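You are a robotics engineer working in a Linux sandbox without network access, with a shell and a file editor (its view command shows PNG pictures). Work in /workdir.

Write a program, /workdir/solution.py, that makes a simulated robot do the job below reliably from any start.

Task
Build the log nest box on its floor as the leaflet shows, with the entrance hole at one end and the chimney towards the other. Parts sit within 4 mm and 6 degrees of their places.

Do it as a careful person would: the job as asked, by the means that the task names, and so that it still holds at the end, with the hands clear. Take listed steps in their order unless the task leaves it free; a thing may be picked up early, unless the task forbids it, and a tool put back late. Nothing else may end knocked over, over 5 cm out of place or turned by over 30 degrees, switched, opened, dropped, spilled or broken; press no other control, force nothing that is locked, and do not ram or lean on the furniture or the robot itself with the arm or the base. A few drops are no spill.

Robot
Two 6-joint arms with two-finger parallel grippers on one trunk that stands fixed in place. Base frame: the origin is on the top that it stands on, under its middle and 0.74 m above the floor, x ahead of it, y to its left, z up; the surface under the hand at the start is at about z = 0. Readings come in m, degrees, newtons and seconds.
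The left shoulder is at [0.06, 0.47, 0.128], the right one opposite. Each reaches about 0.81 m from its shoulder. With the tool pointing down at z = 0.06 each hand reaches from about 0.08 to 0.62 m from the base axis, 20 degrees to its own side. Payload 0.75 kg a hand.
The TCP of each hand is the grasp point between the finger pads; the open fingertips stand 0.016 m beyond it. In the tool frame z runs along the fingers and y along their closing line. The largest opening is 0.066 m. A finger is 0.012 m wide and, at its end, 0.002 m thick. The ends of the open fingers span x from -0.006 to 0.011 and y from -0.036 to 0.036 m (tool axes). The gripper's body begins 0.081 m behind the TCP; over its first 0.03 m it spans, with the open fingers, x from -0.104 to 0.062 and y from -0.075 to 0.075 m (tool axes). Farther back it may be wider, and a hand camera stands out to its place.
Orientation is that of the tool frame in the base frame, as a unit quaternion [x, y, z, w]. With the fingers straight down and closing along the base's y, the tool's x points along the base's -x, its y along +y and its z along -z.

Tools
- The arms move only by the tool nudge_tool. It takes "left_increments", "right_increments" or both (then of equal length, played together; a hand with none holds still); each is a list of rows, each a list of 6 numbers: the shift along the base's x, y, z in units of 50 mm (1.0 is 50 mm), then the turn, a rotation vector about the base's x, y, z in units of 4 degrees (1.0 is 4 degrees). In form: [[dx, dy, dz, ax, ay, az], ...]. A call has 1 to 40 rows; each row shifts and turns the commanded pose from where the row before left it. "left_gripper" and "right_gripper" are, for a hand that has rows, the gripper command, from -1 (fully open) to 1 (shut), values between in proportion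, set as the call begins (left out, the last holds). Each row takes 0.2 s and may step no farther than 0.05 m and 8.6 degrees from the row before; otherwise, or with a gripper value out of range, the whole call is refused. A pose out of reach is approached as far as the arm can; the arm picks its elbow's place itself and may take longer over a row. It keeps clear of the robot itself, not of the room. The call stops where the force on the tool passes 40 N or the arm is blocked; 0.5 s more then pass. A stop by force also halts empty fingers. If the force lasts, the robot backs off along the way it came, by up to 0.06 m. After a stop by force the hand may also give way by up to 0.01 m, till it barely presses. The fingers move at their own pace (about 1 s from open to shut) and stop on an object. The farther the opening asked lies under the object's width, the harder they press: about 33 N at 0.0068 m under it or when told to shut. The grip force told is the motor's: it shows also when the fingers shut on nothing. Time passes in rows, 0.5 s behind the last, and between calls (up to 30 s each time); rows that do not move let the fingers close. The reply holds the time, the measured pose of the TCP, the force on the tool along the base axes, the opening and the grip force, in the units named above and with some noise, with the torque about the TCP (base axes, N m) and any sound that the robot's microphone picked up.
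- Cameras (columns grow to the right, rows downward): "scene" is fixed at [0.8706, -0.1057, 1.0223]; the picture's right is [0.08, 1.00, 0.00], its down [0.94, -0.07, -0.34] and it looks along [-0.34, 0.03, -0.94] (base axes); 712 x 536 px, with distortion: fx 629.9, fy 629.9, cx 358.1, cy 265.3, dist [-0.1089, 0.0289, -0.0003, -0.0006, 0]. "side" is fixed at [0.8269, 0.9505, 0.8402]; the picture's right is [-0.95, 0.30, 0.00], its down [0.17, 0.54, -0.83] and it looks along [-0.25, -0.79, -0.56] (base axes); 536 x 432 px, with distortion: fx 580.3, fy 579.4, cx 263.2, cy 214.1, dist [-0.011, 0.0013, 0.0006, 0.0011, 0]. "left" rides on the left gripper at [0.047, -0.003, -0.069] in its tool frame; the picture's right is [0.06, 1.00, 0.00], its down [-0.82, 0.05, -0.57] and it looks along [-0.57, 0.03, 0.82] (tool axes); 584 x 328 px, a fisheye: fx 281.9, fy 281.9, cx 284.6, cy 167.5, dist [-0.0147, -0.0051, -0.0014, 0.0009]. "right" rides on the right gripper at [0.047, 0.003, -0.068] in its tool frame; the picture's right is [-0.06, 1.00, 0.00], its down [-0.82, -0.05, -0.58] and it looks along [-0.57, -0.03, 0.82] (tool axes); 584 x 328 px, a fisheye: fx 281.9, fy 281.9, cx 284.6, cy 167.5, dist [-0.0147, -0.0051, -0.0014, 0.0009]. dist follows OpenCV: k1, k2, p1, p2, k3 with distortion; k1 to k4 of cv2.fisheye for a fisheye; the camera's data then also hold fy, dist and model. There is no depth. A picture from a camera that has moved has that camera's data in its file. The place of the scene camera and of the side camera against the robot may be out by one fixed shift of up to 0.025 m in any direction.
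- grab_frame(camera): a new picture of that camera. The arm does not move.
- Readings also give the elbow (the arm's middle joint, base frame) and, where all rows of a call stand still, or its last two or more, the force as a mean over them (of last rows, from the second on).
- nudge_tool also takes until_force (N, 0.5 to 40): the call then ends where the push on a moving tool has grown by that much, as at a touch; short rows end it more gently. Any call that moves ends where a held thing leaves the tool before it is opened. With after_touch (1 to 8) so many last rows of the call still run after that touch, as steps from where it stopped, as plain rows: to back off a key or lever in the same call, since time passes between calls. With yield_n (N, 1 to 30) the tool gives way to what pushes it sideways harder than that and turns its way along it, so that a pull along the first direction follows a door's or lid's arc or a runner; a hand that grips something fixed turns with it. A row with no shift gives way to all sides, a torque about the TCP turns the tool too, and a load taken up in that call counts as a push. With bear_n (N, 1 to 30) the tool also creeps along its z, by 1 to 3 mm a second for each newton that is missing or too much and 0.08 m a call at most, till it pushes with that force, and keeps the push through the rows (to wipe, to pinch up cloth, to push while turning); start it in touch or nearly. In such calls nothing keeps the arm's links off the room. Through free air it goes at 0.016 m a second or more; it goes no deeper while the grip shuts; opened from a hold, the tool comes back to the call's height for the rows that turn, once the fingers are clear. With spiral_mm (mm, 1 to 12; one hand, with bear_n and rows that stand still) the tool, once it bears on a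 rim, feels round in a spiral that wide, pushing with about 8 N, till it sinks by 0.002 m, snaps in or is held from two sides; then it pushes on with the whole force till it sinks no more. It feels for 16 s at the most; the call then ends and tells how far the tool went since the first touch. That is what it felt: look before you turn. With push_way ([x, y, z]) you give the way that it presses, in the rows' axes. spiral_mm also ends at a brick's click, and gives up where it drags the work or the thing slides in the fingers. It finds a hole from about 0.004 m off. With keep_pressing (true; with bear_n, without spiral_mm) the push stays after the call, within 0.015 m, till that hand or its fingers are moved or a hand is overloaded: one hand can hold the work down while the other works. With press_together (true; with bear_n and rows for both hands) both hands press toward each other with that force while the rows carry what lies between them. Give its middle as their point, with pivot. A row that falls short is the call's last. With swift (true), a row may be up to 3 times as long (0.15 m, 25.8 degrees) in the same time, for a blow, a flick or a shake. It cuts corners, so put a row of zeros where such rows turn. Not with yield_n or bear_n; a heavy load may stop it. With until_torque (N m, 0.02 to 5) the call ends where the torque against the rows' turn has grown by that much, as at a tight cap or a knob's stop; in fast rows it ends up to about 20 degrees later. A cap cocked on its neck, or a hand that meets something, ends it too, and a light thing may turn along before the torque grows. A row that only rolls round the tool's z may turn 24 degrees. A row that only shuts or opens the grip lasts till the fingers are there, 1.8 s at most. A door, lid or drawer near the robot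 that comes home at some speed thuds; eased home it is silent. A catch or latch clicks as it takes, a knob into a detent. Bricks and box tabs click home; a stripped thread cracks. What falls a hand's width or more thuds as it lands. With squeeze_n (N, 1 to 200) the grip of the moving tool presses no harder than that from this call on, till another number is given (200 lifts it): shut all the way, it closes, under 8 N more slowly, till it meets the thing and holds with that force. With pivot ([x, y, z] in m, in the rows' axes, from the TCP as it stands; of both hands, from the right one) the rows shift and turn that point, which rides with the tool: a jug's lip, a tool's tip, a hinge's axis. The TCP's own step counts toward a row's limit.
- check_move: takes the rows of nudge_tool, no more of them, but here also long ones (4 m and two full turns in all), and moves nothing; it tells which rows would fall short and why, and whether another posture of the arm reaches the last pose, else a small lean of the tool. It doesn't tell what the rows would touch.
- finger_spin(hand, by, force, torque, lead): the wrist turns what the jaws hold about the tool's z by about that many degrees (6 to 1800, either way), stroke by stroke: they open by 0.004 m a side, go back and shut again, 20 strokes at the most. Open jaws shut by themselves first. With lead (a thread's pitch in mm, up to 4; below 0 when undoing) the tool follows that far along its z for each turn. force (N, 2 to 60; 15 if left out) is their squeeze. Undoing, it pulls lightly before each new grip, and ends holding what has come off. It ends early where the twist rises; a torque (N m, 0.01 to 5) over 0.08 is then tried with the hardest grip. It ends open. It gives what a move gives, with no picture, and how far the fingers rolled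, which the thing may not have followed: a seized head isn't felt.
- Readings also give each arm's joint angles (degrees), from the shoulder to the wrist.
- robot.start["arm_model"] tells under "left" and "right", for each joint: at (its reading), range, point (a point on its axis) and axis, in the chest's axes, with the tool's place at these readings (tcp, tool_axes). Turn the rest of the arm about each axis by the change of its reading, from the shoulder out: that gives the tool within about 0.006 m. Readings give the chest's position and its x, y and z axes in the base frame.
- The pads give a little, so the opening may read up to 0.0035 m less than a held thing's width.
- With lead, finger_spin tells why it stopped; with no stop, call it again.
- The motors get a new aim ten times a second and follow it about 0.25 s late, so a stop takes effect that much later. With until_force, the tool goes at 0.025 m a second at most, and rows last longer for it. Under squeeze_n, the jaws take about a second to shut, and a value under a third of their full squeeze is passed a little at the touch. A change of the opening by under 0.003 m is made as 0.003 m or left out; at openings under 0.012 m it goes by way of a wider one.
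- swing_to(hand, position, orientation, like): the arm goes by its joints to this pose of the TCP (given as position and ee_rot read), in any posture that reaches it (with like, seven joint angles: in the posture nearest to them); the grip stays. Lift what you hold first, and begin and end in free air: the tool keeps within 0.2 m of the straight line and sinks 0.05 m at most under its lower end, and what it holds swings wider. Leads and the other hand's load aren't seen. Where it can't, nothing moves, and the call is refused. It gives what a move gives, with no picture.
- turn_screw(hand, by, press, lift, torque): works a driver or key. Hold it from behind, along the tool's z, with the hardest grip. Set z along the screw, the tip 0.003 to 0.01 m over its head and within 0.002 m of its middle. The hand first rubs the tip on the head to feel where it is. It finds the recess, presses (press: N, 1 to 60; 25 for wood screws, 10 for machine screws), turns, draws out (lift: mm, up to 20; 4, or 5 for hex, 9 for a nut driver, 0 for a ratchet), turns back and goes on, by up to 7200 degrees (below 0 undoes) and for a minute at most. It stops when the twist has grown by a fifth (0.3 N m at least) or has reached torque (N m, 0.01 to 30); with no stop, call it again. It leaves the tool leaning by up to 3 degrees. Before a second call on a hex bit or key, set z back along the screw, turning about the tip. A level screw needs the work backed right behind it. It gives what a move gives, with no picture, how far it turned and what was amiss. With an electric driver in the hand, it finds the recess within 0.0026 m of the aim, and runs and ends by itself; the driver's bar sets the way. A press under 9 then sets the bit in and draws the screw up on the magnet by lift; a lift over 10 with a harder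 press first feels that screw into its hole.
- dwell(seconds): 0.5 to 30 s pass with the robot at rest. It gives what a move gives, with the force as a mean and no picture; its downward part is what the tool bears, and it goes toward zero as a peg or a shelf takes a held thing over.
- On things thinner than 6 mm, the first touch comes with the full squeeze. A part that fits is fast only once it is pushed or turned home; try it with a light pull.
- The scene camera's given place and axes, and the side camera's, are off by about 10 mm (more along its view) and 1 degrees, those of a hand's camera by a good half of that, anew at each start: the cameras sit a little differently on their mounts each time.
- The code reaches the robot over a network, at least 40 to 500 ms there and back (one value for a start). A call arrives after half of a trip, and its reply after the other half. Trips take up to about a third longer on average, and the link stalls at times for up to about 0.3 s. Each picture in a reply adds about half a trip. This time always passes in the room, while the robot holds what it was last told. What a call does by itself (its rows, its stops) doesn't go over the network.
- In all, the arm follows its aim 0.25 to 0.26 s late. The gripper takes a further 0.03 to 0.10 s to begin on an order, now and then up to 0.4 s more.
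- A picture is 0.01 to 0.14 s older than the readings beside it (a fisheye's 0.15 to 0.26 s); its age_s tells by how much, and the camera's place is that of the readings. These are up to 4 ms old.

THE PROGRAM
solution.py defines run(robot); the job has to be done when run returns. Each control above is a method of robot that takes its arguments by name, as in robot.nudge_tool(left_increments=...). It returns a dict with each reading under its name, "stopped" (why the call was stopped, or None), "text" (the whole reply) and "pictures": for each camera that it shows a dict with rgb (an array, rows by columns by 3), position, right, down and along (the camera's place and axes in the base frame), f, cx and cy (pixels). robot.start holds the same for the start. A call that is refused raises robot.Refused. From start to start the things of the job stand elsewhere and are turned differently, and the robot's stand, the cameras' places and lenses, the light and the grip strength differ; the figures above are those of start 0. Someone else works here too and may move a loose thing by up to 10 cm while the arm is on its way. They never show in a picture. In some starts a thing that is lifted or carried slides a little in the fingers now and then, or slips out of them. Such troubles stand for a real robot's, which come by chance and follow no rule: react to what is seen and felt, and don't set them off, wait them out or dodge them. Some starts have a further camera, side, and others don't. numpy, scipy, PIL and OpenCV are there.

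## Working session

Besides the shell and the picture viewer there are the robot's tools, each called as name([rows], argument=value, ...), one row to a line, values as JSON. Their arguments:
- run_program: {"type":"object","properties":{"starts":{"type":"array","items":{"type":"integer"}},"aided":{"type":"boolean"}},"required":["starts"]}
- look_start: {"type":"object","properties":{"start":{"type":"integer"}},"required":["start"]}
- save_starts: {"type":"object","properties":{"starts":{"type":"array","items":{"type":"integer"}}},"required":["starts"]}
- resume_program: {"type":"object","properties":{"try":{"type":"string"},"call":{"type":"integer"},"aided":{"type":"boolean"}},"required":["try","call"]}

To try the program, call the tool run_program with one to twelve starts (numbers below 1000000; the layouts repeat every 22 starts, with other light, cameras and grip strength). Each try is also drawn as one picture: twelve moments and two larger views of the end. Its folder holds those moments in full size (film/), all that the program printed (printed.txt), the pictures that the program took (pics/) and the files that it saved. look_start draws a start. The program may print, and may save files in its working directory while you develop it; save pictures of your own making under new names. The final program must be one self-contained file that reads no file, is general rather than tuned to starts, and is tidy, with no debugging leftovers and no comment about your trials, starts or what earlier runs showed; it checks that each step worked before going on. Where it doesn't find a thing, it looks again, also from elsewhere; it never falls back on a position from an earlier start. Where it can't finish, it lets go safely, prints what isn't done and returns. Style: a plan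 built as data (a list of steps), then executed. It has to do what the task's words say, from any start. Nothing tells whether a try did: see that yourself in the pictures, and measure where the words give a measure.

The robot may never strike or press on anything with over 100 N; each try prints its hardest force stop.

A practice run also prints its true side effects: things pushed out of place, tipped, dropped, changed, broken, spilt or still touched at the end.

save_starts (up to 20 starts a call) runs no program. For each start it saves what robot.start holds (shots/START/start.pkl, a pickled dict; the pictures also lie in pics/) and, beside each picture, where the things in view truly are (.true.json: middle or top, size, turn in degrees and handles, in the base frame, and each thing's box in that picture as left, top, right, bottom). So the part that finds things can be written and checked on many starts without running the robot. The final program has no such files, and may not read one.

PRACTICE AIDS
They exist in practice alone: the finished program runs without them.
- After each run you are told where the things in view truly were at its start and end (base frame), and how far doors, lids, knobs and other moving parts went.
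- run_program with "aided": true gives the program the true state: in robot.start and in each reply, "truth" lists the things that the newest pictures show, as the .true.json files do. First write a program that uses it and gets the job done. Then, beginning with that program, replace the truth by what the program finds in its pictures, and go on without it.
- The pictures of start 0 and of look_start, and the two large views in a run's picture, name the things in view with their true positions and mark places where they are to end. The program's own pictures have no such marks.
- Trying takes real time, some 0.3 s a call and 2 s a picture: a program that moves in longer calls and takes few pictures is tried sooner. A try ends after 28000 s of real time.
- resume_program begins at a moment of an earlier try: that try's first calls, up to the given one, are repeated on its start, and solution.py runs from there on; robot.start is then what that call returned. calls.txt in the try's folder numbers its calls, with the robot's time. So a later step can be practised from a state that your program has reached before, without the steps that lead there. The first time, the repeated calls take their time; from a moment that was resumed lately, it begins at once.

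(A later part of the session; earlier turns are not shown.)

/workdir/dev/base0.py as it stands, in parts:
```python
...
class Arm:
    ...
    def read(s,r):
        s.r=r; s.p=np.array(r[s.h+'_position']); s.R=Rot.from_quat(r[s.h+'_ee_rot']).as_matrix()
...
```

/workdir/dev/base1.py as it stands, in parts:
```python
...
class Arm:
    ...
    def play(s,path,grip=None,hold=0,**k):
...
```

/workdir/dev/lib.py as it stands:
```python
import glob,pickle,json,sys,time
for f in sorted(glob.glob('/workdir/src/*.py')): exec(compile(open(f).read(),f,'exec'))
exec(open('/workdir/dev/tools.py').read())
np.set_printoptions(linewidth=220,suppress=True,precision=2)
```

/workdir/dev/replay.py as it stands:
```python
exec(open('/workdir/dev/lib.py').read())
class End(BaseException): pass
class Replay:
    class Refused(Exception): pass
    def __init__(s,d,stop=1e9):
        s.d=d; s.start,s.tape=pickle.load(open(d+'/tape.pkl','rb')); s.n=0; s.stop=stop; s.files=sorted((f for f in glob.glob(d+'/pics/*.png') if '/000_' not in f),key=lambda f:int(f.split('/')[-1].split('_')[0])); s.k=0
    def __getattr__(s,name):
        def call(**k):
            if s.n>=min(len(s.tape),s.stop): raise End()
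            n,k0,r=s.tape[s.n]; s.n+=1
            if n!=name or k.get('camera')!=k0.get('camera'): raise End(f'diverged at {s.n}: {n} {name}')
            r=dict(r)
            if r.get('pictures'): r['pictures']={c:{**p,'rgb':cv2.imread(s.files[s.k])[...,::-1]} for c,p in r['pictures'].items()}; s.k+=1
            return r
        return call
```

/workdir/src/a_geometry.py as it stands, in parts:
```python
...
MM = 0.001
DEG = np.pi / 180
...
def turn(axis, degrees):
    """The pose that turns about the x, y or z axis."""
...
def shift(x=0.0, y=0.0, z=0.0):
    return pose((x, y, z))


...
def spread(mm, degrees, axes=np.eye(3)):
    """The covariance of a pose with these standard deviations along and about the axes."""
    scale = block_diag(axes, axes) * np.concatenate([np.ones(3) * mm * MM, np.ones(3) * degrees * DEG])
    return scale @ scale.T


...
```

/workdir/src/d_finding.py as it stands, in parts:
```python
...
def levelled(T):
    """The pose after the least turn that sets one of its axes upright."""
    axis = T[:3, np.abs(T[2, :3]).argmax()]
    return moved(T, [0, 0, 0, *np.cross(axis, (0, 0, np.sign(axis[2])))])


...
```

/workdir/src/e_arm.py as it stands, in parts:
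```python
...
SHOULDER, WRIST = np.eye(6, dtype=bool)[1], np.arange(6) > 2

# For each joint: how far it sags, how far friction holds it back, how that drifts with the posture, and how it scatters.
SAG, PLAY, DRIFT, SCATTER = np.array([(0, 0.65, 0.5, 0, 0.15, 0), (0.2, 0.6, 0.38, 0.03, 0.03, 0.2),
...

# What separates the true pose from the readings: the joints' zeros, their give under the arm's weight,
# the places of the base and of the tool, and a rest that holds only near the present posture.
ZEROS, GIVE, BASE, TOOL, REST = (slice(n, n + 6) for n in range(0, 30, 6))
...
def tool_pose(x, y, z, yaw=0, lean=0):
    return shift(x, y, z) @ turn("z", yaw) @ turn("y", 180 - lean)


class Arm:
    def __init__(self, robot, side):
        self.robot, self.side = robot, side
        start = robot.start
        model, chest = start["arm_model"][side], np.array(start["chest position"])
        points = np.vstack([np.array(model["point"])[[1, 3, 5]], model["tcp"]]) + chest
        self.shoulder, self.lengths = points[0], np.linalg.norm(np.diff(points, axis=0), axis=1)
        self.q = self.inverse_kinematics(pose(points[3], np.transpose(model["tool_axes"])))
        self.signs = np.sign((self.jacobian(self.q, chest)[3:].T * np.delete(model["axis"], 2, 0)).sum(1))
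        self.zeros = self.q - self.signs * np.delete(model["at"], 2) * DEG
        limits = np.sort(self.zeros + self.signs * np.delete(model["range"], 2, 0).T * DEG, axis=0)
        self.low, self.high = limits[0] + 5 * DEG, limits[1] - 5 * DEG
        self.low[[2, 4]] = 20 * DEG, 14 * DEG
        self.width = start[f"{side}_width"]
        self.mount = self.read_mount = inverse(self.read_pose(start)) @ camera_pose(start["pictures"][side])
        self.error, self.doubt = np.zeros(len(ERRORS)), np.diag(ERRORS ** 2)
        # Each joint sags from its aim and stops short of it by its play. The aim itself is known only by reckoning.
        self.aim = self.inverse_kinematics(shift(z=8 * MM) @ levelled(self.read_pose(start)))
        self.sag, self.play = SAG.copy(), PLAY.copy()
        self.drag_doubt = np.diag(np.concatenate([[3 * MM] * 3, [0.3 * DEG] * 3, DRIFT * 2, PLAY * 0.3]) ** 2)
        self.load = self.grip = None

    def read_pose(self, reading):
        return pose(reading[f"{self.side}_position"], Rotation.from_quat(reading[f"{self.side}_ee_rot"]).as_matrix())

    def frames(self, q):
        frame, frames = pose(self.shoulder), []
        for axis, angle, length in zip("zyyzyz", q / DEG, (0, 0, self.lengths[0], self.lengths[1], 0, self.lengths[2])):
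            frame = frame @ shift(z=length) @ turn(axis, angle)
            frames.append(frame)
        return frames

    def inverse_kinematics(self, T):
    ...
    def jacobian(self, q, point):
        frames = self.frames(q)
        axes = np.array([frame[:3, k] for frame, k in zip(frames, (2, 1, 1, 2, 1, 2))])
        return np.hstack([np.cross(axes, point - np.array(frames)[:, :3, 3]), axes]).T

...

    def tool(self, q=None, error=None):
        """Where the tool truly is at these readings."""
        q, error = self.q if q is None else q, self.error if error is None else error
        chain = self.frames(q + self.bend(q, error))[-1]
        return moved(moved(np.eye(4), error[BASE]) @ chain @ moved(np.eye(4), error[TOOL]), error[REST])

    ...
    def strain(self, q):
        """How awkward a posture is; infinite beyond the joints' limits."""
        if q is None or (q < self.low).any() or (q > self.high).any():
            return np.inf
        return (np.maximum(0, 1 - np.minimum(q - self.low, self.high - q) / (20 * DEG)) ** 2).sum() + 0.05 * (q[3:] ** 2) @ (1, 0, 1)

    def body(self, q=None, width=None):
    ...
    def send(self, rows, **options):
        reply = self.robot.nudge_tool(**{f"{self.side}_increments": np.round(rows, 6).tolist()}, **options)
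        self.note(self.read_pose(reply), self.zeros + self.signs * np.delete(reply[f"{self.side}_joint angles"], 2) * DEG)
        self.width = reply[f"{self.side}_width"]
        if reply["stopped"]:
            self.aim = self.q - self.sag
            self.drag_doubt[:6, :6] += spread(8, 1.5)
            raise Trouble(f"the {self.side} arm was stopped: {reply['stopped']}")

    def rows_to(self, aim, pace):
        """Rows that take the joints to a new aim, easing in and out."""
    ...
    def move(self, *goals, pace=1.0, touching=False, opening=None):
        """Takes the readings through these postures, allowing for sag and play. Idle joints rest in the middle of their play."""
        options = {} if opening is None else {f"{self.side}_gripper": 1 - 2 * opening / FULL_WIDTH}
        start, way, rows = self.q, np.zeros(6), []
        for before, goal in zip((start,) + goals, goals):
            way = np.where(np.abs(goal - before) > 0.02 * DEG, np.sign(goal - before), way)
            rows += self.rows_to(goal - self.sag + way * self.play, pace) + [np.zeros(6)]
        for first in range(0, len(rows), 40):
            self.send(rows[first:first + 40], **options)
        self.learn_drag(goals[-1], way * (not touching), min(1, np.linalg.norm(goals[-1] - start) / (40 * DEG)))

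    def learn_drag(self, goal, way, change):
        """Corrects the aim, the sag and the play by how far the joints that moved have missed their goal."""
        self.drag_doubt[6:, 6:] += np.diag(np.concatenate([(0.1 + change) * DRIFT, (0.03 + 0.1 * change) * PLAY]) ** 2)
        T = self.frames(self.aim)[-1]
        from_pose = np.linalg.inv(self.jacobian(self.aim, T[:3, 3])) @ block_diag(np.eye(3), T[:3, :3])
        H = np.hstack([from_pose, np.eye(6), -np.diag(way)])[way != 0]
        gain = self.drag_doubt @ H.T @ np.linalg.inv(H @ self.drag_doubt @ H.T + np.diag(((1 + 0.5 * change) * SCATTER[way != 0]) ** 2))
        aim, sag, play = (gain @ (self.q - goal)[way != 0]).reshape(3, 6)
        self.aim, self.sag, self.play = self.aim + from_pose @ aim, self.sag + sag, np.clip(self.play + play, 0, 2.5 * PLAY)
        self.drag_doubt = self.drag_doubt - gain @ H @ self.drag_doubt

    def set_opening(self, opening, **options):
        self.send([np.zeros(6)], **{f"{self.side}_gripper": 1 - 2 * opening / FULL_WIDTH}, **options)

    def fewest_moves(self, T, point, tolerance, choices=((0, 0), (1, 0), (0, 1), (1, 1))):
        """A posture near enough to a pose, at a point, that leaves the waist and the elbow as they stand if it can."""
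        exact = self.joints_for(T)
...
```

View /workdir/start0/pics/000_scene.png

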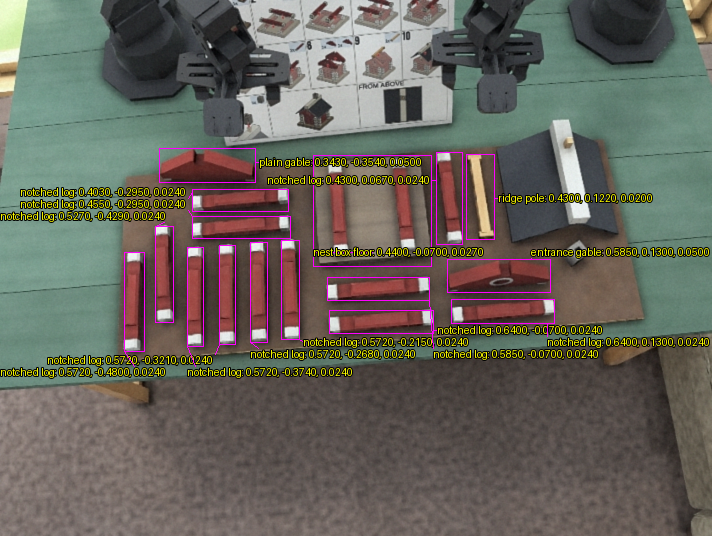

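View /workdir/start0/pics/000_side.png

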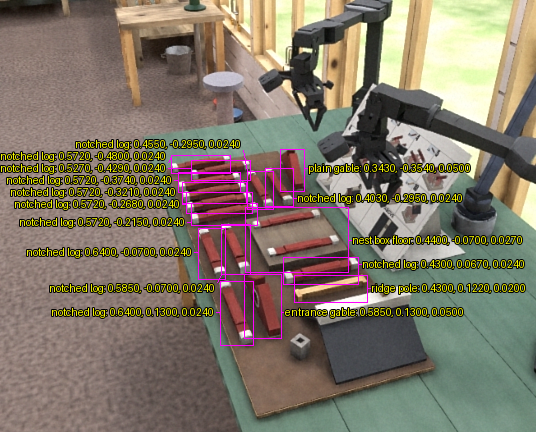

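```bash
cd /workdir; ls runs; cat dev/fake.py; ls dev; cat dev/v9.py; tail -120 runs/011_start0/log.txt | cut -c1-220
```

```text
003_start0
004_start0
005_start10
005_start13
005_start2
005_start21
005_start22
005_start7
006_start7
007_start0
008_start0
008_start20
008_start8
009_start0
009_start1
010_start0
011_start0
011_start5
# kinematic stand-in for planner tests: no pictures
exec(open('/workdir/dev/lib.py').read())
class Fake:
    class Refused(Exception): pass
    def __init__(s,n):
        s.start=pickle.load(open(f'/workdir/shots/{n}/start.pkl','rb')); s.r=dict(s.start); s.n=0; s.t=0
        s.T={h:pose(s.r[h+'_position'],Rotation.from_quat(s.r[h+'_ee_rot']).as_matrix()) for h in('left','right')}
        s.arm={h:Arm(s,h) for h in s.T}
    def nudge_tool(s,**k):
        s.n+=1
        for h in s.T:
            for row in k.get(h+'_increments',[]):
                row=np.array(row); assert np.linalg.norm(row[:3])<=1 and np.linalg.norm(row[3:])*4<=8.6; s.T[h]=moved(s.T[h],row*np.repeat([.05,4*DEG],3)); s.t+=.2
            s.r[h+'_position']=s.T[h][:3,3]; s.r[h+'_ee_rot']=Rotation.from_matrix(s.T[h][:3,:3]).as_quat()
            a=s.arm[h]; s.r[h+'_joint angles']=np.insert((a.inverse_kinematics(s.T[h])-a.zeros)*a.signs/DEG,2,0)
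            if h+'_gripper' in k: s.r[h+'_width']=.033*(1-k[h+'_gripper'])
        s.t+=.5
        return s.r
    def grab_frame(s,camera): return s.start
ba.py
base0.py
base1.py
cams0.pkl
cams5.pkl
debug.py
dims.py
fake.py
fing.pkl
fing2.pkl
kin0.py
lib.py
links.py
mk.sh
mont.py
ov.py
replay.py
sh2.py
shape.pkl
show.py
startcams.pkl
t1.py
t10.py
t11.py
t12.py
t13.py
t14.py
t2.py
t3.py
t4.py
t5.py
t6.py
t7.py
t8.py
t9.py
tools.py
u1.py
u2.py
u3.py
u4.py
u5.py
u6.py
u7.py
u8.py
u9.py
up.py
v1.py
v2.py
v3.py
v4.py
v5.py
v6.py
v7.py
v8.py
v9.py
vis0.py
x1.py
x2.py
exec(open('/workdir/dev/replay.py').read())
from scipy.optimize import least_squares
S=[]
for d in sys.argv[1:]:
  r=Replay(d)
  for side in 'left','right':
    a=Arm(r,side); T=a.frames(a.aim)[-1]; R=[]; way=np.zeros(6); c=a.aim
    for name,k,rep in r.tape:
        if name=='nudge_tool' and side+'_increments' in k:
            if rep['stopped']: break
            run=np.zeros(6)
            for row in k[side+'_increments']:
                T=moved(T,np.array(row)*np.repeat([.05,4*DEG],3)); c2=a.inverse_kinematics(T); dd=c2-c; c=c2
                run=np.where((np.abs(dd)>1e-4)&(dd*run<0),dd,run+dd)
            q=a.zeros+a.signs*np.delete(rep[side+'_joint angles'],2)*DEG
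            if np.abs(k[side+'_increments'][-1]).max()==0 and a.frames(q)[-1][2,3]>.075: R.append((T,q,np.sign(run)*(np.abs(run)>2.5*DEG)))
    if len(R)>6: S.append((a,R))
def weight(q):
    (s, s3, s4), (c, c3, c4) = (f([q[1] + q[2], q[3], q[4]]) for f in (np.sin, np.cos))
    elbow = 3.7 * s + 0.8 * (s * c4 + c * c3 * s4)
    return np.array([0, 6 * np.sin(q[1]) + elbow, elbow, -0.8 * s * s3 * s4, 0.8 * (c * s4 + s * c3 * c4), 0])
def res(p,flat=True):
    out=[]
    for i,(a,R) in enumerate(S):
        o=p[30+6*i:36+6*i]
        for T,q,w in R:
            c=a.inverse_kinematics(pose(T[:3,3]+o[:3]*MM,T[:3,:3]@cv2.Rodrigues(o[3:]*DEG)[0])); W=weight(q)
            e=(q-c)/DEG-(p[:6]+p[6:12]*W-w*(p[12:18]+p[18:24]*np.abs(W))); out.append(np.where(w!=0,e,np.nan))
    out=np.array(out)
    return np.concatenate([np.nan_to_num(out).ravel(),p[30:]*np.tile([.05]*3+[.4]*3,len(S)),p[:30]*.02,p[:6]*.5]) if flat else out
f=least_squares(res,np.zeros(30+6*len(S)),loss='soft_l1',f_scale=.3); p=f.x
print('const',p[:6],'\ngrav',p[6:12],'\nplay',p[12:18],'\nplay*load',p[18:24]); print(p[30:].reshape(-1,6)); o=res(p,False); print('sd',np.nanstd(o,0),(~np.isnan(o)).sum(0))
[1 6s]   move l 2 [ 93.3 -39.   39.4  -0.  -11.7  53. ] err [ 0.16 -0.2  -0.47 -0.03  0.19  0.14]
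[2 10s]   move r 2 [-79.2 -16.6   8.2  -0.1  -2.8 -38.8] err [ 0.2  -0.3   0.34  0.09 -0.42  0.14]
[3 10s] > calibrate left
[4 20s]   move l 1 [-57.5  50.7 -40.8 -47.4   8.3 -82.7] err [-0.03  0.43  0.52  0.63 -0.22  0.09]
[6 26s]   move l 1 [-38.1 -39.1  36.9  46.6 -33.2  83. ] err [ 0.27  0.05  0.09 -0.4   0.11 -0.07]
[8 31s]   move l 1 [ 57.8  -1.1  25.9 -66.6  10.2 -70.8] err [-0.21 -0.3  -0.    0.43 -0.19 -0.18]
[11 42s]   move l 3 [-74.4  28.3 -56.  113.8  33.1 149.9] err [-0.01 -0.13  0.23 -0.35 -0.56 -0.1 ]
[13 48s]   move l 1 [  45.7   -9.1    7.3  -48.5   -8.5 -116. ] err [-0.04  0.77 -0.47  0.06  0.47 -0.11]
[14 48s] look  l 549/610 d[-29.2  23.5   7.3  -3.3  -1.4  -1.4] 0.6s
[14 48s] look  l 496/547 d[-0.4 -3.9 -0.1  1.1  0.3 -0.6] 0.5s
[14 48s] look  l 479/516 d[-1.  -1.   1.9 -0.  -0.4  0.2] 0.1s
[14 48s] look  l 522/560 d[ 1.2 -0.6  0.4  0.3  0.5 -0.1] 0.2s
[14 48s] look  l 468/491 d[-0.5  0.2 -1.  -0.1 -0.   0. ] 0.1s
[14 48s] > park left
[15 53s]   move l 1 [ 66.4 -30.2  26.8   1.8  -9.7  36.9] err [-0.1  -0.76  0.26  0.15  0.08 -0.14]
[15 53s] > calibrate right
[16 57s]   move r 1 [ 55.9  33.9 -26.   32.9   4.1  87.4] err [-0.07  0.47  0.04 -0.31 -0.1   0.01]
[18 62s]   move r 1 [ 33.6 -37.3  36.6 -32.4 -28.3 -88.2] err [ 0.11 -0.18 -0.18 -0.    0.55  0.31]
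[20 68s]   move r 1 [-71.5   7.1  18.9  63.4  18.2  66. ] err [-0.12  0.16 -0.09 -0.55 -0.17 -0.39]
[22 76s]   move r 1 [  81.2   26.9  -37.8 -108.2   11.2 -132.7] err [-0.05  0.07  0.07  0.57 -0.14  0.14]
[24 81s]   move r 1 [-66.3 -25.7   2.5  54.2  -1.5  13.8] err [-0.04  0.19 -0.25 -0.18  0.24  0.05]
[25 81s] look  r 523/637 d[-26.2  17.7   7.4   0.6   5.4  -3.2] 0.7s
[25 81s] look  r 502/589 d[-1.  -2.   0.7  2.   0.5 -1.2] 0.6s
[25 81s] look  r 504/575 d[-0.9  0.2 -1.   0.1 -0.1  0.3] 0.5s
[25 81s] look  r 601/676 d[ 1.8  0.1  0.3  0.  -0.  -0.4] 0.2s
[25 81s] look  r 438/511 d[-1.   0.5 -0.5 -0.2  0.1  0. ] 0.2s
[25 81s] > park right
[26 87s]   move r 1 [-32.8  -5.3   5.8  -9.5  -3.6  53.4] err [ 0.13  0.05 -0.25  0.19  0.29  0.04]
[26 87s] === STEP 2 log [-56.   0.  30.]
[26 87s] > glance
[27 87s] > fetch log
[27 87s] > take left log  
[28 96s]   move l 2 [-105.    43.    -1.9   68.5  -40.1 -113. ] err [ 0.27 -0.05 -0.22 -0.84 -0.52  0.45]
[29 96s] look  l 421/582 d[ 0.5 -1.2 -1.1  0.   0.2  0.1] MOVED roof [ 0.9  7.1  0.  -0.   0.   0.1] 0.2s
[30 98s]   move l 1 [-0.5  3.3  0.   0.6  1.  -0.4] err [-0.01  0.04  0.03 -0.14 -0.28 -0.41]
[31 98s] look  l 435/624 d[-0.4 -0.2  0.1  0.   0.   0. ] 0.2s
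[32 100s]   move l 1 [ 0.   0.   0.   0.7  0.3 -0. ] err [-0.02  0.04 -0.01 -0.54 -0.12  0.12]
[33 102s]   move l 2 [ 0.   3.   0.   0.6  0.2 -0.2] err [ 0.03  0.14  0.03 -0.06  0.17 -0.23]
[35 105s]   move l 1 [ 0.  -5.6  0.   0.   0.   0. ] err [-0.03  0.64  0.01  0.08 -0.15 -0.09]
[36 105s] look  l 206/262 d[-0.1  0.1 -0.3 -0.   0.1  0. ] load 23/35 g[ 0.1 -0.1  0.   0.5 -0.2  0.1] 0.2s
[36 105s] > deliver log log
[36 105s] > set_in left log 
[36 105s] > watch left  
[37 110s]   move r 1 [ 54.1  66.  -50.4  58.8   5.8  73. ] err [ 0.02  0.3  -0.1  -0.47 -0.2  -0.02]
[38 120s]   move l 4 [  24.2   22.1  -43.7 -116.4   -0.5  184.9] err [-0.21  0.55 -0.25  1.01  0.76 -0.33]
[40 120s] look  l 176/210 d[-0.1 -0.6 -0.3  0.2  0.2 -0.2] load 100/114 g[ 0.4  0.1  0.3 -0.1  0.3  0. ] r 549/611 d[-0.4 -0.6  0.2  0.1 -0.   0.1] 0.4s
[41 122s]   move l 1 [ 0.   1.4  0.   0.6 -0.9 -1. ] err [-0.02 -0.13  0.3  -0.2  -0.14  0.89]
[43 122s] look  l 161/213 d[ 0.2 -0.2 -0.2 -0.1  0.  -0.1] load 94/108 g[-0.   0.  -0.1 -0.1 -0.1  0. ] r 551/607 d[ 0.1  0.  -0.   0.   0.   0. ] 0.5s
[43 122s] > lower left 
[44 125s]   move l 2 [ 0.   1.2  0.   0.  -0.1 -0.7] err [ 0.04 -0.4   0.53 -0.12 -0.2   0.16]
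[45 125s] look  l 170/217 d[ 0.1 -0.  -0.1 -0.1  0.1 -0.1] load 18/34 g[ 0.5 -0.   0.4  0.4  0.2 -0.5] MOVED log [-4.   1.5  0.  -0.  -0.   2.3] 0.8s
[45 125s] LOWER log [-1.1 -0.6 12.7 -1.1 -1.3 13.4] -> [ 0.9 -0.2 -1.2  0.9  0.3  0.9] seen [ 0.7 -0.3 -1.9  0.6  0.2  0.3]
[47 125s] look  l 152/211 d[ 0.1  0.2 -0.1 -0.1  0.  -0.1] load 76/96 g[-0.1 -0.5 -0.2  0.3 -0.2  0.2] r 527/590 d[-0.2 -0.1 -0.   0.   0.   0.1] MOVED log [ 3.5 -1.5  0.   0.   0.  -2.1] 0.5s
[47 125s] > let_go left 
[49 131s]   move l 1 [ 0.  -4.7  0.   0.   0.   0. ] err [-0.02  0.35  0.31  0.06  0.11  0.17]
[51 131s] look  l 532/611 d[ 0.1  0.2 -0.   0.  -0.1  0.2] r 569/615 d[-0.   0.  -0.1  0.   0.  -0. ] 0.4s
[51 131s] === END True cpu 7
[52 131s]    truth floor [0. 0. 0.] 0 est err [0. 0. 0. 0. 0. 0.]
[52 131s]    truth log [-56.   0.  30.] 0 est err [-0.3 -0.5 -0.3 -0.3 -0.7  0.2]
[52 131s] === STEP 2 log [56. -0. 30.]
[52 131s] > glance
[53 131s] > lose chimney
[53 131s] > fetch log
[53 131s] > take right log  
[53 131s] > park left 
[54 139s]   move l 1 [ 81.4 -64.2  44.6  45.9  40.5 -70.1] err [ 0.03 -1.03 -0.15  0.14  0.19  0.24]
[55 145s]   move r 2 [  14.1    2.1   -5.   -23.   -32.  -152.1] err [ 0.08 -0.39 -0.05 -0.66 -0.04  0.27]
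[56 145s] look  r 402/491 d[-0.   0.4 -0.4  0.2 -0.2  0. ] POOR roof 12/35 0.3s
[57 147s]   move r 1 [0.  2.8 0.  0.1 0.1 0.2] err [ 0.03  0.23  0.1  -0.03  0.15  0.15]
[58 147s] look  r 354/434 d[-0.1 -0.1  0.3  0.  -0.   0. ] 0.2s
[59 150s]   move r 2 [ 0.   2.   0.   0.2 -0.5 -0.2] err [ 0.03 -0.04  0.32 -0.09 -0.19 -0.22]
[60 152s]   move r 2 [ 0.  -0.1  0.   0.1 -0.1  0.1] err [-0.04  0.12  0.3   0.13 -0.21  0.46]
[62 155s]   move r 1 [ 0.  -4.5  0.   0.   0.   0. ] err [ 0.02  1.47 -0.16 -0.11  0.62 -0.05]
[63 155s] look  r 297/359 d[-0.1 -0.1 -0.1  0.1 -0.1 -0. ] load 139/152 g[-3.   0.   0.3 -0.3 -0.4 -0.4] 0.3s
[63 155s] > deliver log log
[63 155s] Traceback (most recent call last):
  File "solution.py", line 1721, in run
    try: _run(SPY)
         ~~~~^^^^^
  File "solution.py", line 1613, in run
    if not builder.carry_out(step):
           ~~~~~~~~~~~~~~~~~^^^^^^
  File "solution.py", line 1712, in carry_out
    ok = _carry(self, step); log('=== END', ok, 'cpu %.0f' % (time.process_time() - t))
  File "solution.py", line 1585, in carry_out
    self.deliver(step, thing)
    ~~~~~~~~~~~~^^^^^^^^^^^^^
  File "solution.py", line 1688, in g
    log('>', name, *[getattr(x, 'side', None) or getattr(x, 'kind', None) or (x if isinstance(x, str) else '') for x in a]); return f(self, *a, **k)
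                                                                                                                                    ~^^^^^^^^^^^^^^^
  File "solution.py", line 1577, in deliver
    raise Trouble(f"there is no room to put the {thing.kind} down")
<run_path>.Trouble: there is no room to put the log down
```

```bash
cd /workdir; cp -r src /tmp/src_ctx4; python3 - <<'E'
import re
p='src/e_arm.py'; s=open(p).read()
a=s.index('# For each joint: how far it sags'); b=s.index('# What separates the true pose')
s=s[:a]+'''# For each joint: how far it sags for each unit of weight on it, how far friction holds it back without and for each
# unit of weight, how all that drifts with the posture, and how it scatters from move to move.
SAG, PLAY, BINDING, DRIFT, SCATTER = np.array([
    (0, 0.15, 0.17, 0.86, 0.4, 0), (0.3, 0.05, 0.92, 0.07, 0.05, 0.28), (0, 0.1, -0.12, 0, 0, 0),
    (0.06, 0.1, 0.1, 0.05, 0.05, 0.06), (0.07, 0.13, 0.12, 0.17, 0.19, 0.18)]) * DEG

'''+s[b:]
s=s.replace('''    return shift(x, y, z) @ turn("z", yaw) @ turn("y", 180 - lean)

''','''    return shift(x, y, z) @ turn("z", yaw) @ turn("y", 180 - lean)


def weight(q):
    """What each joint bears of the arm's own weight."""
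    (s, s3, s4), (c, c3, c4) = (f([q[1] + q[2], q[3], q[4]]) for f in (np.sin, np.cos))
    elbow = 3.7 * s + 0.8 * (s * c4 + c * c3 * s4)
    return np.array([0, 6 * np.sin(q[1]) + elbow, elbow, -0.8 * s * s3 * s4, 0.8 * (c * s4 + s * c3 * c4), 0])

''')
s=s.replace('''        self.low, self.high = limits[0] + 5 * DEG, limits[1] - 5 * DEG
        self.low[[2, 4]] = 20 * DEG, 14 * DEG
''','''        self.low, self.high = limits[0] + 3 * DEG, limits[1] - 3 * DEG
        self.low[[1, 2, 4]] = -25 * DEG, 17 * DEG, 12 * DEG
''')
a=s.index('        # Each joint sags from its aim'); b=s.index('    def read_pose')
s=s[:a]+'''        # Each joint sags from its aim and stops short of it by its play. The aim itself is known only by reckoning.
        self.aim = self.inverse_kinematics(shift(z=8 * MM) @ levelled(self.read_pose(start)))
        self.drag = np.array([np.zeros(6), SAG, PLAY])
        self.drag_doubt = np.diag(np.concatenate([[2 * MM] * 3, [0.25 * DEG] * 3, DRIFT, 0.15 * SAG, DRIFT + 0.1 * PLAY]) ** 2)
        self.load = self.grip = self.thickness = None

'''+s[b:]
a=s.index('        (s, s3, s4), (c, c3, c4) = (f([q[1] + q[2], q[3], q[4]]) for f in (np.sin, np.cos))\n        elbow'); b=s.index('    def tool(self')
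s=s[:a]+'''        return error[ZEROS] + error[GIVE] * (weight(q) - (0, 6, 3, 0, 0, 0))

'''+s[b:]
s=s.replace('''        return (np.maximum(0, 1 - np.minimum(q - self.low, self.high - q) / (20 * DEG)) ** 2).sum() + 0.05 * (q[3:] ** 2) @ (1, 0, 1)
''','''        spare = np.minimum(np.minimum(q - self.low, self.high - q) / DEG, 26)
        return 0.25 * ((30 / (spare + 4) - 1) ** 2).sum() + 0.05 * (q[3] ** 2 + q[5] ** 2)
''')
s=s.replace('''            self.aim = self.q - self.sag
            self.drag_doubt[:6, :6] += spread(8, 1.5)
''','''            self.aim = self.q
            self.drag_doubt[:6, :6] += spread(3, 0.5)
''')
s=s.replace('''            rows += self.rows_to(goal - self.sag + way * self.play, pace) + [np.zeros(6)]
''','''            sag, play = self.sag_and_play(goal)
            rows += self.rows_to(goal - sag + way * play, pace) + [np.zeros(6)]
''')
s=s.replace('''        self.learn_drag(goals[-1], way * (not touching), min(1, np.linalg.norm(goals[-1] - start) / (40 * DEG)))
''','''        if not touching:
            self.learn_drag(goals[-1], way, min(1, np.linalg.norm(goals[-1] - start) / (40 * DEG)))

    def sag_and_play(self, q):
        return self.drag[0] + self.drag[1] * weight(q), np.maximum(0, self.drag[2] + BINDING * np.abs(weight(q)))
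''')
a=s.index('    def learn_drag'); b=s.index('    def set_opening')
s=s[:a]+'''    def learn_drag(self, goal, way, change):
        """Corrects the aim, the sag and the play by how far the joints that moved or slipped have missed their goal."""
        self.drag_doubt[6:, 6:] += np.diag(np.outer([0.2 + change, 0, 0.1 + 0.4 * change], DRIFT).ravel() ** 2)
        miss = self.q - goal
        slip = 0.5 * np.sign(miss) * (way == 0) * ~WRIST * (np.abs(miss) > 0.15 * DEG)
        moving = way + slip != 0
        T = self.frames(self.aim)[-1]
        from_pose = np.linalg.inv(self.jacobian(self.aim, T[:3, 3])) @ block_diag(np.eye(3), T[:3, :3])
        H = np.hstack([from_pose, np.eye(6), np.diag(weight(goal)), -np.diag(way + slip)])[moving]
        scatter = np.diag(((1 + 0.5 * change + 2 * np.abs(slip)) * SCATTER)[moving] ** 2)
        gain = self.drag_doubt @ H.T @ np.linalg.inv(H @ self.drag_doubt @ H.T + scatter)
        step = (gain @ np.clip(miss + slip * self.sag_and_play(goal)[1], -DEG, DEG)[moving]).reshape(4, 6)
        self.aim, self.drag = self.aim + from_pose @ step[0], self.drag + step[1:]
        self.drag_doubt = self.drag_doubt - gain @ H @ self.drag_doubt

'''+s[b:]
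open(p,'w').write(s)
E
python3 - <<'E'
import pickle,numpy as np
s=pickle.load(open('/workdir/shots/0/start.pkl','rb')); print(s['arm_model']['left']['range'])
E
cat dev/lib.py dev/replay.py dev/ov.py; grep -h "LOWER\|  move" runs/009_start*/log.txt | tail -60 | cut -c1-170
```

```text
[[-175.0, 175.0], [-104.0, 70.0], [0.0, 0.0], [2.0, 178.0], [-175.0, 175.0], [-105.0, 126.0], [-175.0, 175.0]]
import glob,pickle,json,sys,time
for f in sorted(glob.glob('/workdir/src/*.py')): exec(compile(open(f).read(),f,'exec'))
exec(open('/workdir/dev/tools.py').read())
np.set_printoptions(linewidth=220,suppress=True,precision=2)
exec(open('/workdir/dev/lib.py').read())
class End(BaseException): pass
class Replay:
    class Refused(Exception): pass
    def __init__(s,d,stop=1e9):
        s.d=d; s.start,s.tape=pickle.load(open(d+'/tape.pkl','rb')); s.n=0; s.stop=stop; s.files=sorted((f for f in glob.glob(d+'/pics/*.png') if '/000_' not in f),key=lambda f:int(f.split('/')[-1].split('_')[0])); s.k=0
    def __getattr__(s,name):
        def call(**k):
            if s.n>=min(len(s.tape),s.stop): raise End()
            n,k0,r=s.tape[s.n]; s.n+=1
            if n!=name or k.get('camera')!=k0.get('camera'): raise End(f'diverged at {s.n}: {n} {name}')
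            r=dict(r)
            if r.get('pictures'): r['pictures']={c:{**p,'rgb':cv2.imread(s.files[s.k])[...,::-1]} for c,p in r['pictures'].items()}; s.k+=1
            return r
        return call
import sys,glob,cv2,numpy as np
d=sys.argv[1]; ims=[]
for n in sys.argv[2:]:
    f=sorted(glob.glob(f'{d}/ov/{int(n):04d}_*'))[-1]; im=cv2.imread(f)
    for k in range(0,im.shape[1],584):
        t=im[:,k:k+584].copy(); cv2.putText(t,n,(5,20),0,.7,(0,255,255),2); ims.append(t)
while len(ims)%3: ims.append(ims[0]*0)
cv2.imwrite('v/a.png',np.vstack([np.hstack(ims[i:i+3]) for i in range(0,len(ims),3)]))
[372 478s]   move r 1 [ 0.   0.   0.  -0.1 -0.3  0. ] err [-0.03  0.02 -0.14  0.11 -0.26 -0.04]
[373 479s]   move r 1 [ 0.   0.   0.   0.   0.4 -0.1] err [ 0.03 -0.03  0.07 -0.09 -0.2   0.05]
[374 480s]   move r 1 [0.  0.  0.  0.  0.1 0. ] err [ 0.01 -0.01  0.03  0.   -0.14  0.01]
[375 482s]   move r 1 [0. 2. 0. 0. 0. 0.] err [-0.03 -0.39 -0.28 -0.05  0.22  0.06]
[378 485s]   move r 1 [ 0.  -1.4  0.   0.   0.   0. ] err [ 0.03  0.12  0.24  0.03  0.18 -0.  ]
[381 487s]   move r 1 [ 0.   0.   0.   0.6  0.2 -0.2] err [ 0.06 -0.42  0.56  0.08 -0.18  0.29]
[382 488s]   move r 1 [ 0.   0.   0.  -0.2 -0.4 -0.2] err [-0.05  0.04 -0.11 -0.05  0.06 -0.06]
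[383 489s]   move r 1 [0.  0.  0.  0.2 0.  0. ] err [ 0.01 -0.02  0.07 -0.21 -0.39  0.02]
[384 490s]   move r 1 [0.  0.  0.  0.2 0.4 0. ] err [ 0.04  0.02 -0.05 -0.14 -0.    0.04]
[387 492s]   move r 1 [0.  0.  0.  0.4 0.3 0. ] err [ 0.01 -0.26  0.4  -0.02  0.1   0.05]
[388 494s]   move r 1 [ 0.   0.   0.   0.  -0.5  0. ] err [ 0.02 -0.18  0.25  0.04 -0.23  0.01]
[389 495s]   move r 1 [ 0.   0.   0.  -0.1  0.   0. ] err [-0.    0.07 -0.14  0.07 -0.04  0.  ]
[390 496s]   move r 1 [0.  0.  0.  0.  0.2 0. ] err [ 0.03  0.04 -0.05  0.01 -0.03  0.03]
[393 498s]   move r 1 [0.  0.  0.  0.1 0.4 0. ] err [ 0.07 -0.3   0.21  0.21  0.41  0.07]
[394 499s]   move r 1 [ 0.   0.   0.  -0.4 -0.6  0.1] err [-0.05  0.01 -0.04  0.11  0.24 -0.12]
[395 500s]   move r 1 [ 0.   0.   0.   0.  -0.2  0. ] err [ 0.   -0.07  0.08 -0.01  0.07  0.01]
[396 502s]   move r 1 [ 0.   0.   0.   0.  -0.2  0. ] err [-0.03  0.02  0.01  0.03 -0.56 -0.04]
[399 504s]   move r 1 [0.  0.  0.  0.3 0.8 0. ] err [ 0.05 -0.35  0.5   0.04 -0.14  0.07]
[400 505s]   move r 1 [ 0.   0.4  0.  -0.2 -0.4  0. ] err [ 0.    0.21 -0.01 -0.04  0.05  0.03]
[403 507s]   move r 1 [ 0.   0.   0.   0.4  0.3 -0.2] err [ 0.03 -0.26  0.37 -0.11  0.04  0.  ]
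[404 508s]   move r 1 [ 0.   0.   0.   0.  -0.4  0. ] err [-0.05 -0.08  0.16  0.05 -0.21  0.02]
[405 509s]   move r 1 [0.  0.  0.  0.1 0.  0. ] err [ 0.01 -0.02  0.02 -0.11  0.    0.01]
[406 511s]   move r 1 [0.  0.  0.  0.1 0.  0. ] err [ 0.   -0.   -0.01 -0.08  0.02  0.  ]
[407 513s]   move r 1 [0.  1.4 0.  0.  0.  0. ] err [ 0.07 -0.44 -0.05  0.11 -0.05  0.04]
[411 516s]   move r 1 [ 0. -6.  0.  0.  0.  0.] err [ 0.06 -0.09 -0.08  0.15  0.38  0.07]
[415 519s]   move r 1 [-0.2 -1.7  2.7  0.8 -3.7  0.1] err [ 0.07 -0.2   0.08  0.11  0.09  0.05]
[417 521s]   move r 1 [ 0.   3.3  0.  -0.1  0.2  0. ] err [-0.07 -0.41  0.85 -0.14 -0.38  0.03]
[418 522s]   move r 1 [ 0.   0.   0.   0.3 -0.5  0. ] err [ 0.01  0.08 -0.15  0.11  0.11  0.  ]
[419 523s]   move r 1 [ 0.   0.   0.  -0.1  0.   0. ] err [ 0.03 -0.02  0.05 -0.09 -0.01  0.07]
[421 525s]   move r 1 [ 0.  -1.   1.5  0.1 -1.1  0. ] err [ 0.05 -0.13  0.14  0.03 -0.02  0.05]
[422 526s]   move r 1 [ 0.   0.   0.  -0.1 -0.1  0. ] err [-0.05 -0.02  0.04 -0.01 -0.21 -0.1 ]
[423 527s]   move r 1 [0.  0.  0.  0.1 0.2 0. ] err [ 0.03  0.07 -0.15 -0.12  0.03  0.03]
[424 528s]   move r 1 [0.  0.  0.  0.  0.1 0. ] err [ 0.    0.    0.01  0.   -0.15 -0.  ]
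[425 530s]   move r 1 [0.  2.9 0.  0.  0.  0. ] err [-0.02  0.05  0.1   0.1  -0.17  0.  ]
[427 533s]   move r 1 [ 0.  -5.4  0.   0.   0.   0. ] err [ 0.04  0.29 -0.15  0.03  0.69  0.  ]
[429 535s]   move r 1 [-0.2  0.8 -0.   0.3 -0.3 -0.3] err [-0.09  0.17  0.08  0.29 -0.11 -0.18]
[432 537s]   move r 1 [0.  2.5 0.  0.3 0.2 0.1] err [ 0.01 -0.3   0.19 -0.06  0.19  0.07]
[433 538s]   move r 1 [ 0.   0.   0.   0.  -0.4  0. ] err [-0.01  0.02 -0.02  0.07 -0.06  0.05]
[434 540s]   move r 1 [ 0.   0.   0.   0.   0.1 -0.1] err [ 0.04 -0.02  0.03  0.02  0.13 -0.24]
[435 541s]   move r 1 [ 0.   0.   0.  -0.1 -0.2  0.3] err [-0.03 -0.08  0.13 -0.23  0.03  0.23]
[438 543s]   move r 1 [ 0.   0.   0.   0.5  0.  -0.2] err [ 0.01 -0.34  0.17 -0.22  0.24  0.21]
[439 544s]   move r 1 [ 0.   0.4  0.   0.2 -0.4 -0.2] err [ 0.01  0.04  0.01 -0.1  -0.17  0.25]
[440 545s]   move r 1 [ 0.   0.   0.   0.1  0.2 -0.2] err [ 0.02  0.08 -0.15 -0.02  0.37  0.02]
[441 546s]   move r 1 [ 0.   0.   0.   0.  -0.2  0. ] err [-0.04 -0.04  0.05  0.1   0.07 -0.07]
[444 548s]   move r 1 [ 0.   0.   0.   0.2  0.2 -0.2] err [ 0.07 -0.33  0.52  0.11 -0.22  0.  ]
[445 550s]   move r 1 [ 0.   0.   0.  -0.3 -0.3  0.1] err [-0.03 -0.02  0.04  0.01  0.    0.31]
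[446 551s]   move r 1 [ 0.   0.   0.   0.1  0.  -0.4] err [-0.02  0.01 -0.1   0.07  0.3   0.16]
[447 552s]   move r 1 [ 0.   0.   0.   0.  -0.2 -0.2] err [ 0.02 -0.   -0.29 -0.04  0.2  -0.09]
[450 554s]   move r 1 [0.  0.  0.  0.2 0.3 0.2] err [ 0.04 -0.3  -0.22  0.14  0.55 -0.03]
[451 555s]   move r 1 [ 0.   0.5  0.  -0.2 -0.3  0.1] err [-0.01  0.16  0.03  0.13 -0.28 -0.1 ]
[452 556s]   move r 1 [ 0.   0.   0.  -0.1  0.3  0.1] err [ 0.03  0.08 -0.2   0.03  0.33 -0.03]
[453 558s]   move r 1 [ 0.   0.   0.  -0.1 -0.1  0.1] err [-0.01  0.03 -0.09  0.11  0.28 -0.08]
[456 560s]   move r 1 [0.  0.  0.  0.3 0.3 0. ] err [ 0.03 -0.4   0.32  0.05 -0.13  0.05]
[457 561s]   move r 1 [ 0.   0.   0.  -0.1 -0.2  0. ] err [ 0.05  0.05 -0.12  0.01  0.29  0.07]
[458 562s]   move r 1 [ 0.   0.   0.  -0.1 -0.2  0. ] err [-0.06  0.01 -0.04 -0.15 -0.24 -0.01]
[459 563s]   move r 1 [0.  0.  0.  0.3 0.3 0. ] err [ 0.03 -0.01 -0.09 -0.26  0.27  0.02]
[460 565s]   move r 1 [0.  1.8 0.  0.  0.  0. ] err [ 0.07 -0.39 -0.1   0.26 -0.05  0.  ]
[464 569s]   move r 1 [ 0. -6.  0.  0.  0.  0.] err [ 0.03  0.32 -0.67  0.08  0.79  0.02]
[468 575s]   move l 1 [ 99.  -10.  -18.9  -1.3  59.    9.5] err [-0.04 -0.05  0.05 -0.09  0.13  0.54]
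[469 580s]   move r 1 [-90.1 -50.   34.3  -1.1   7.5  37.9] err [-0.02 -1.04 -1.03 -0.01  0.7  -0.05]
```

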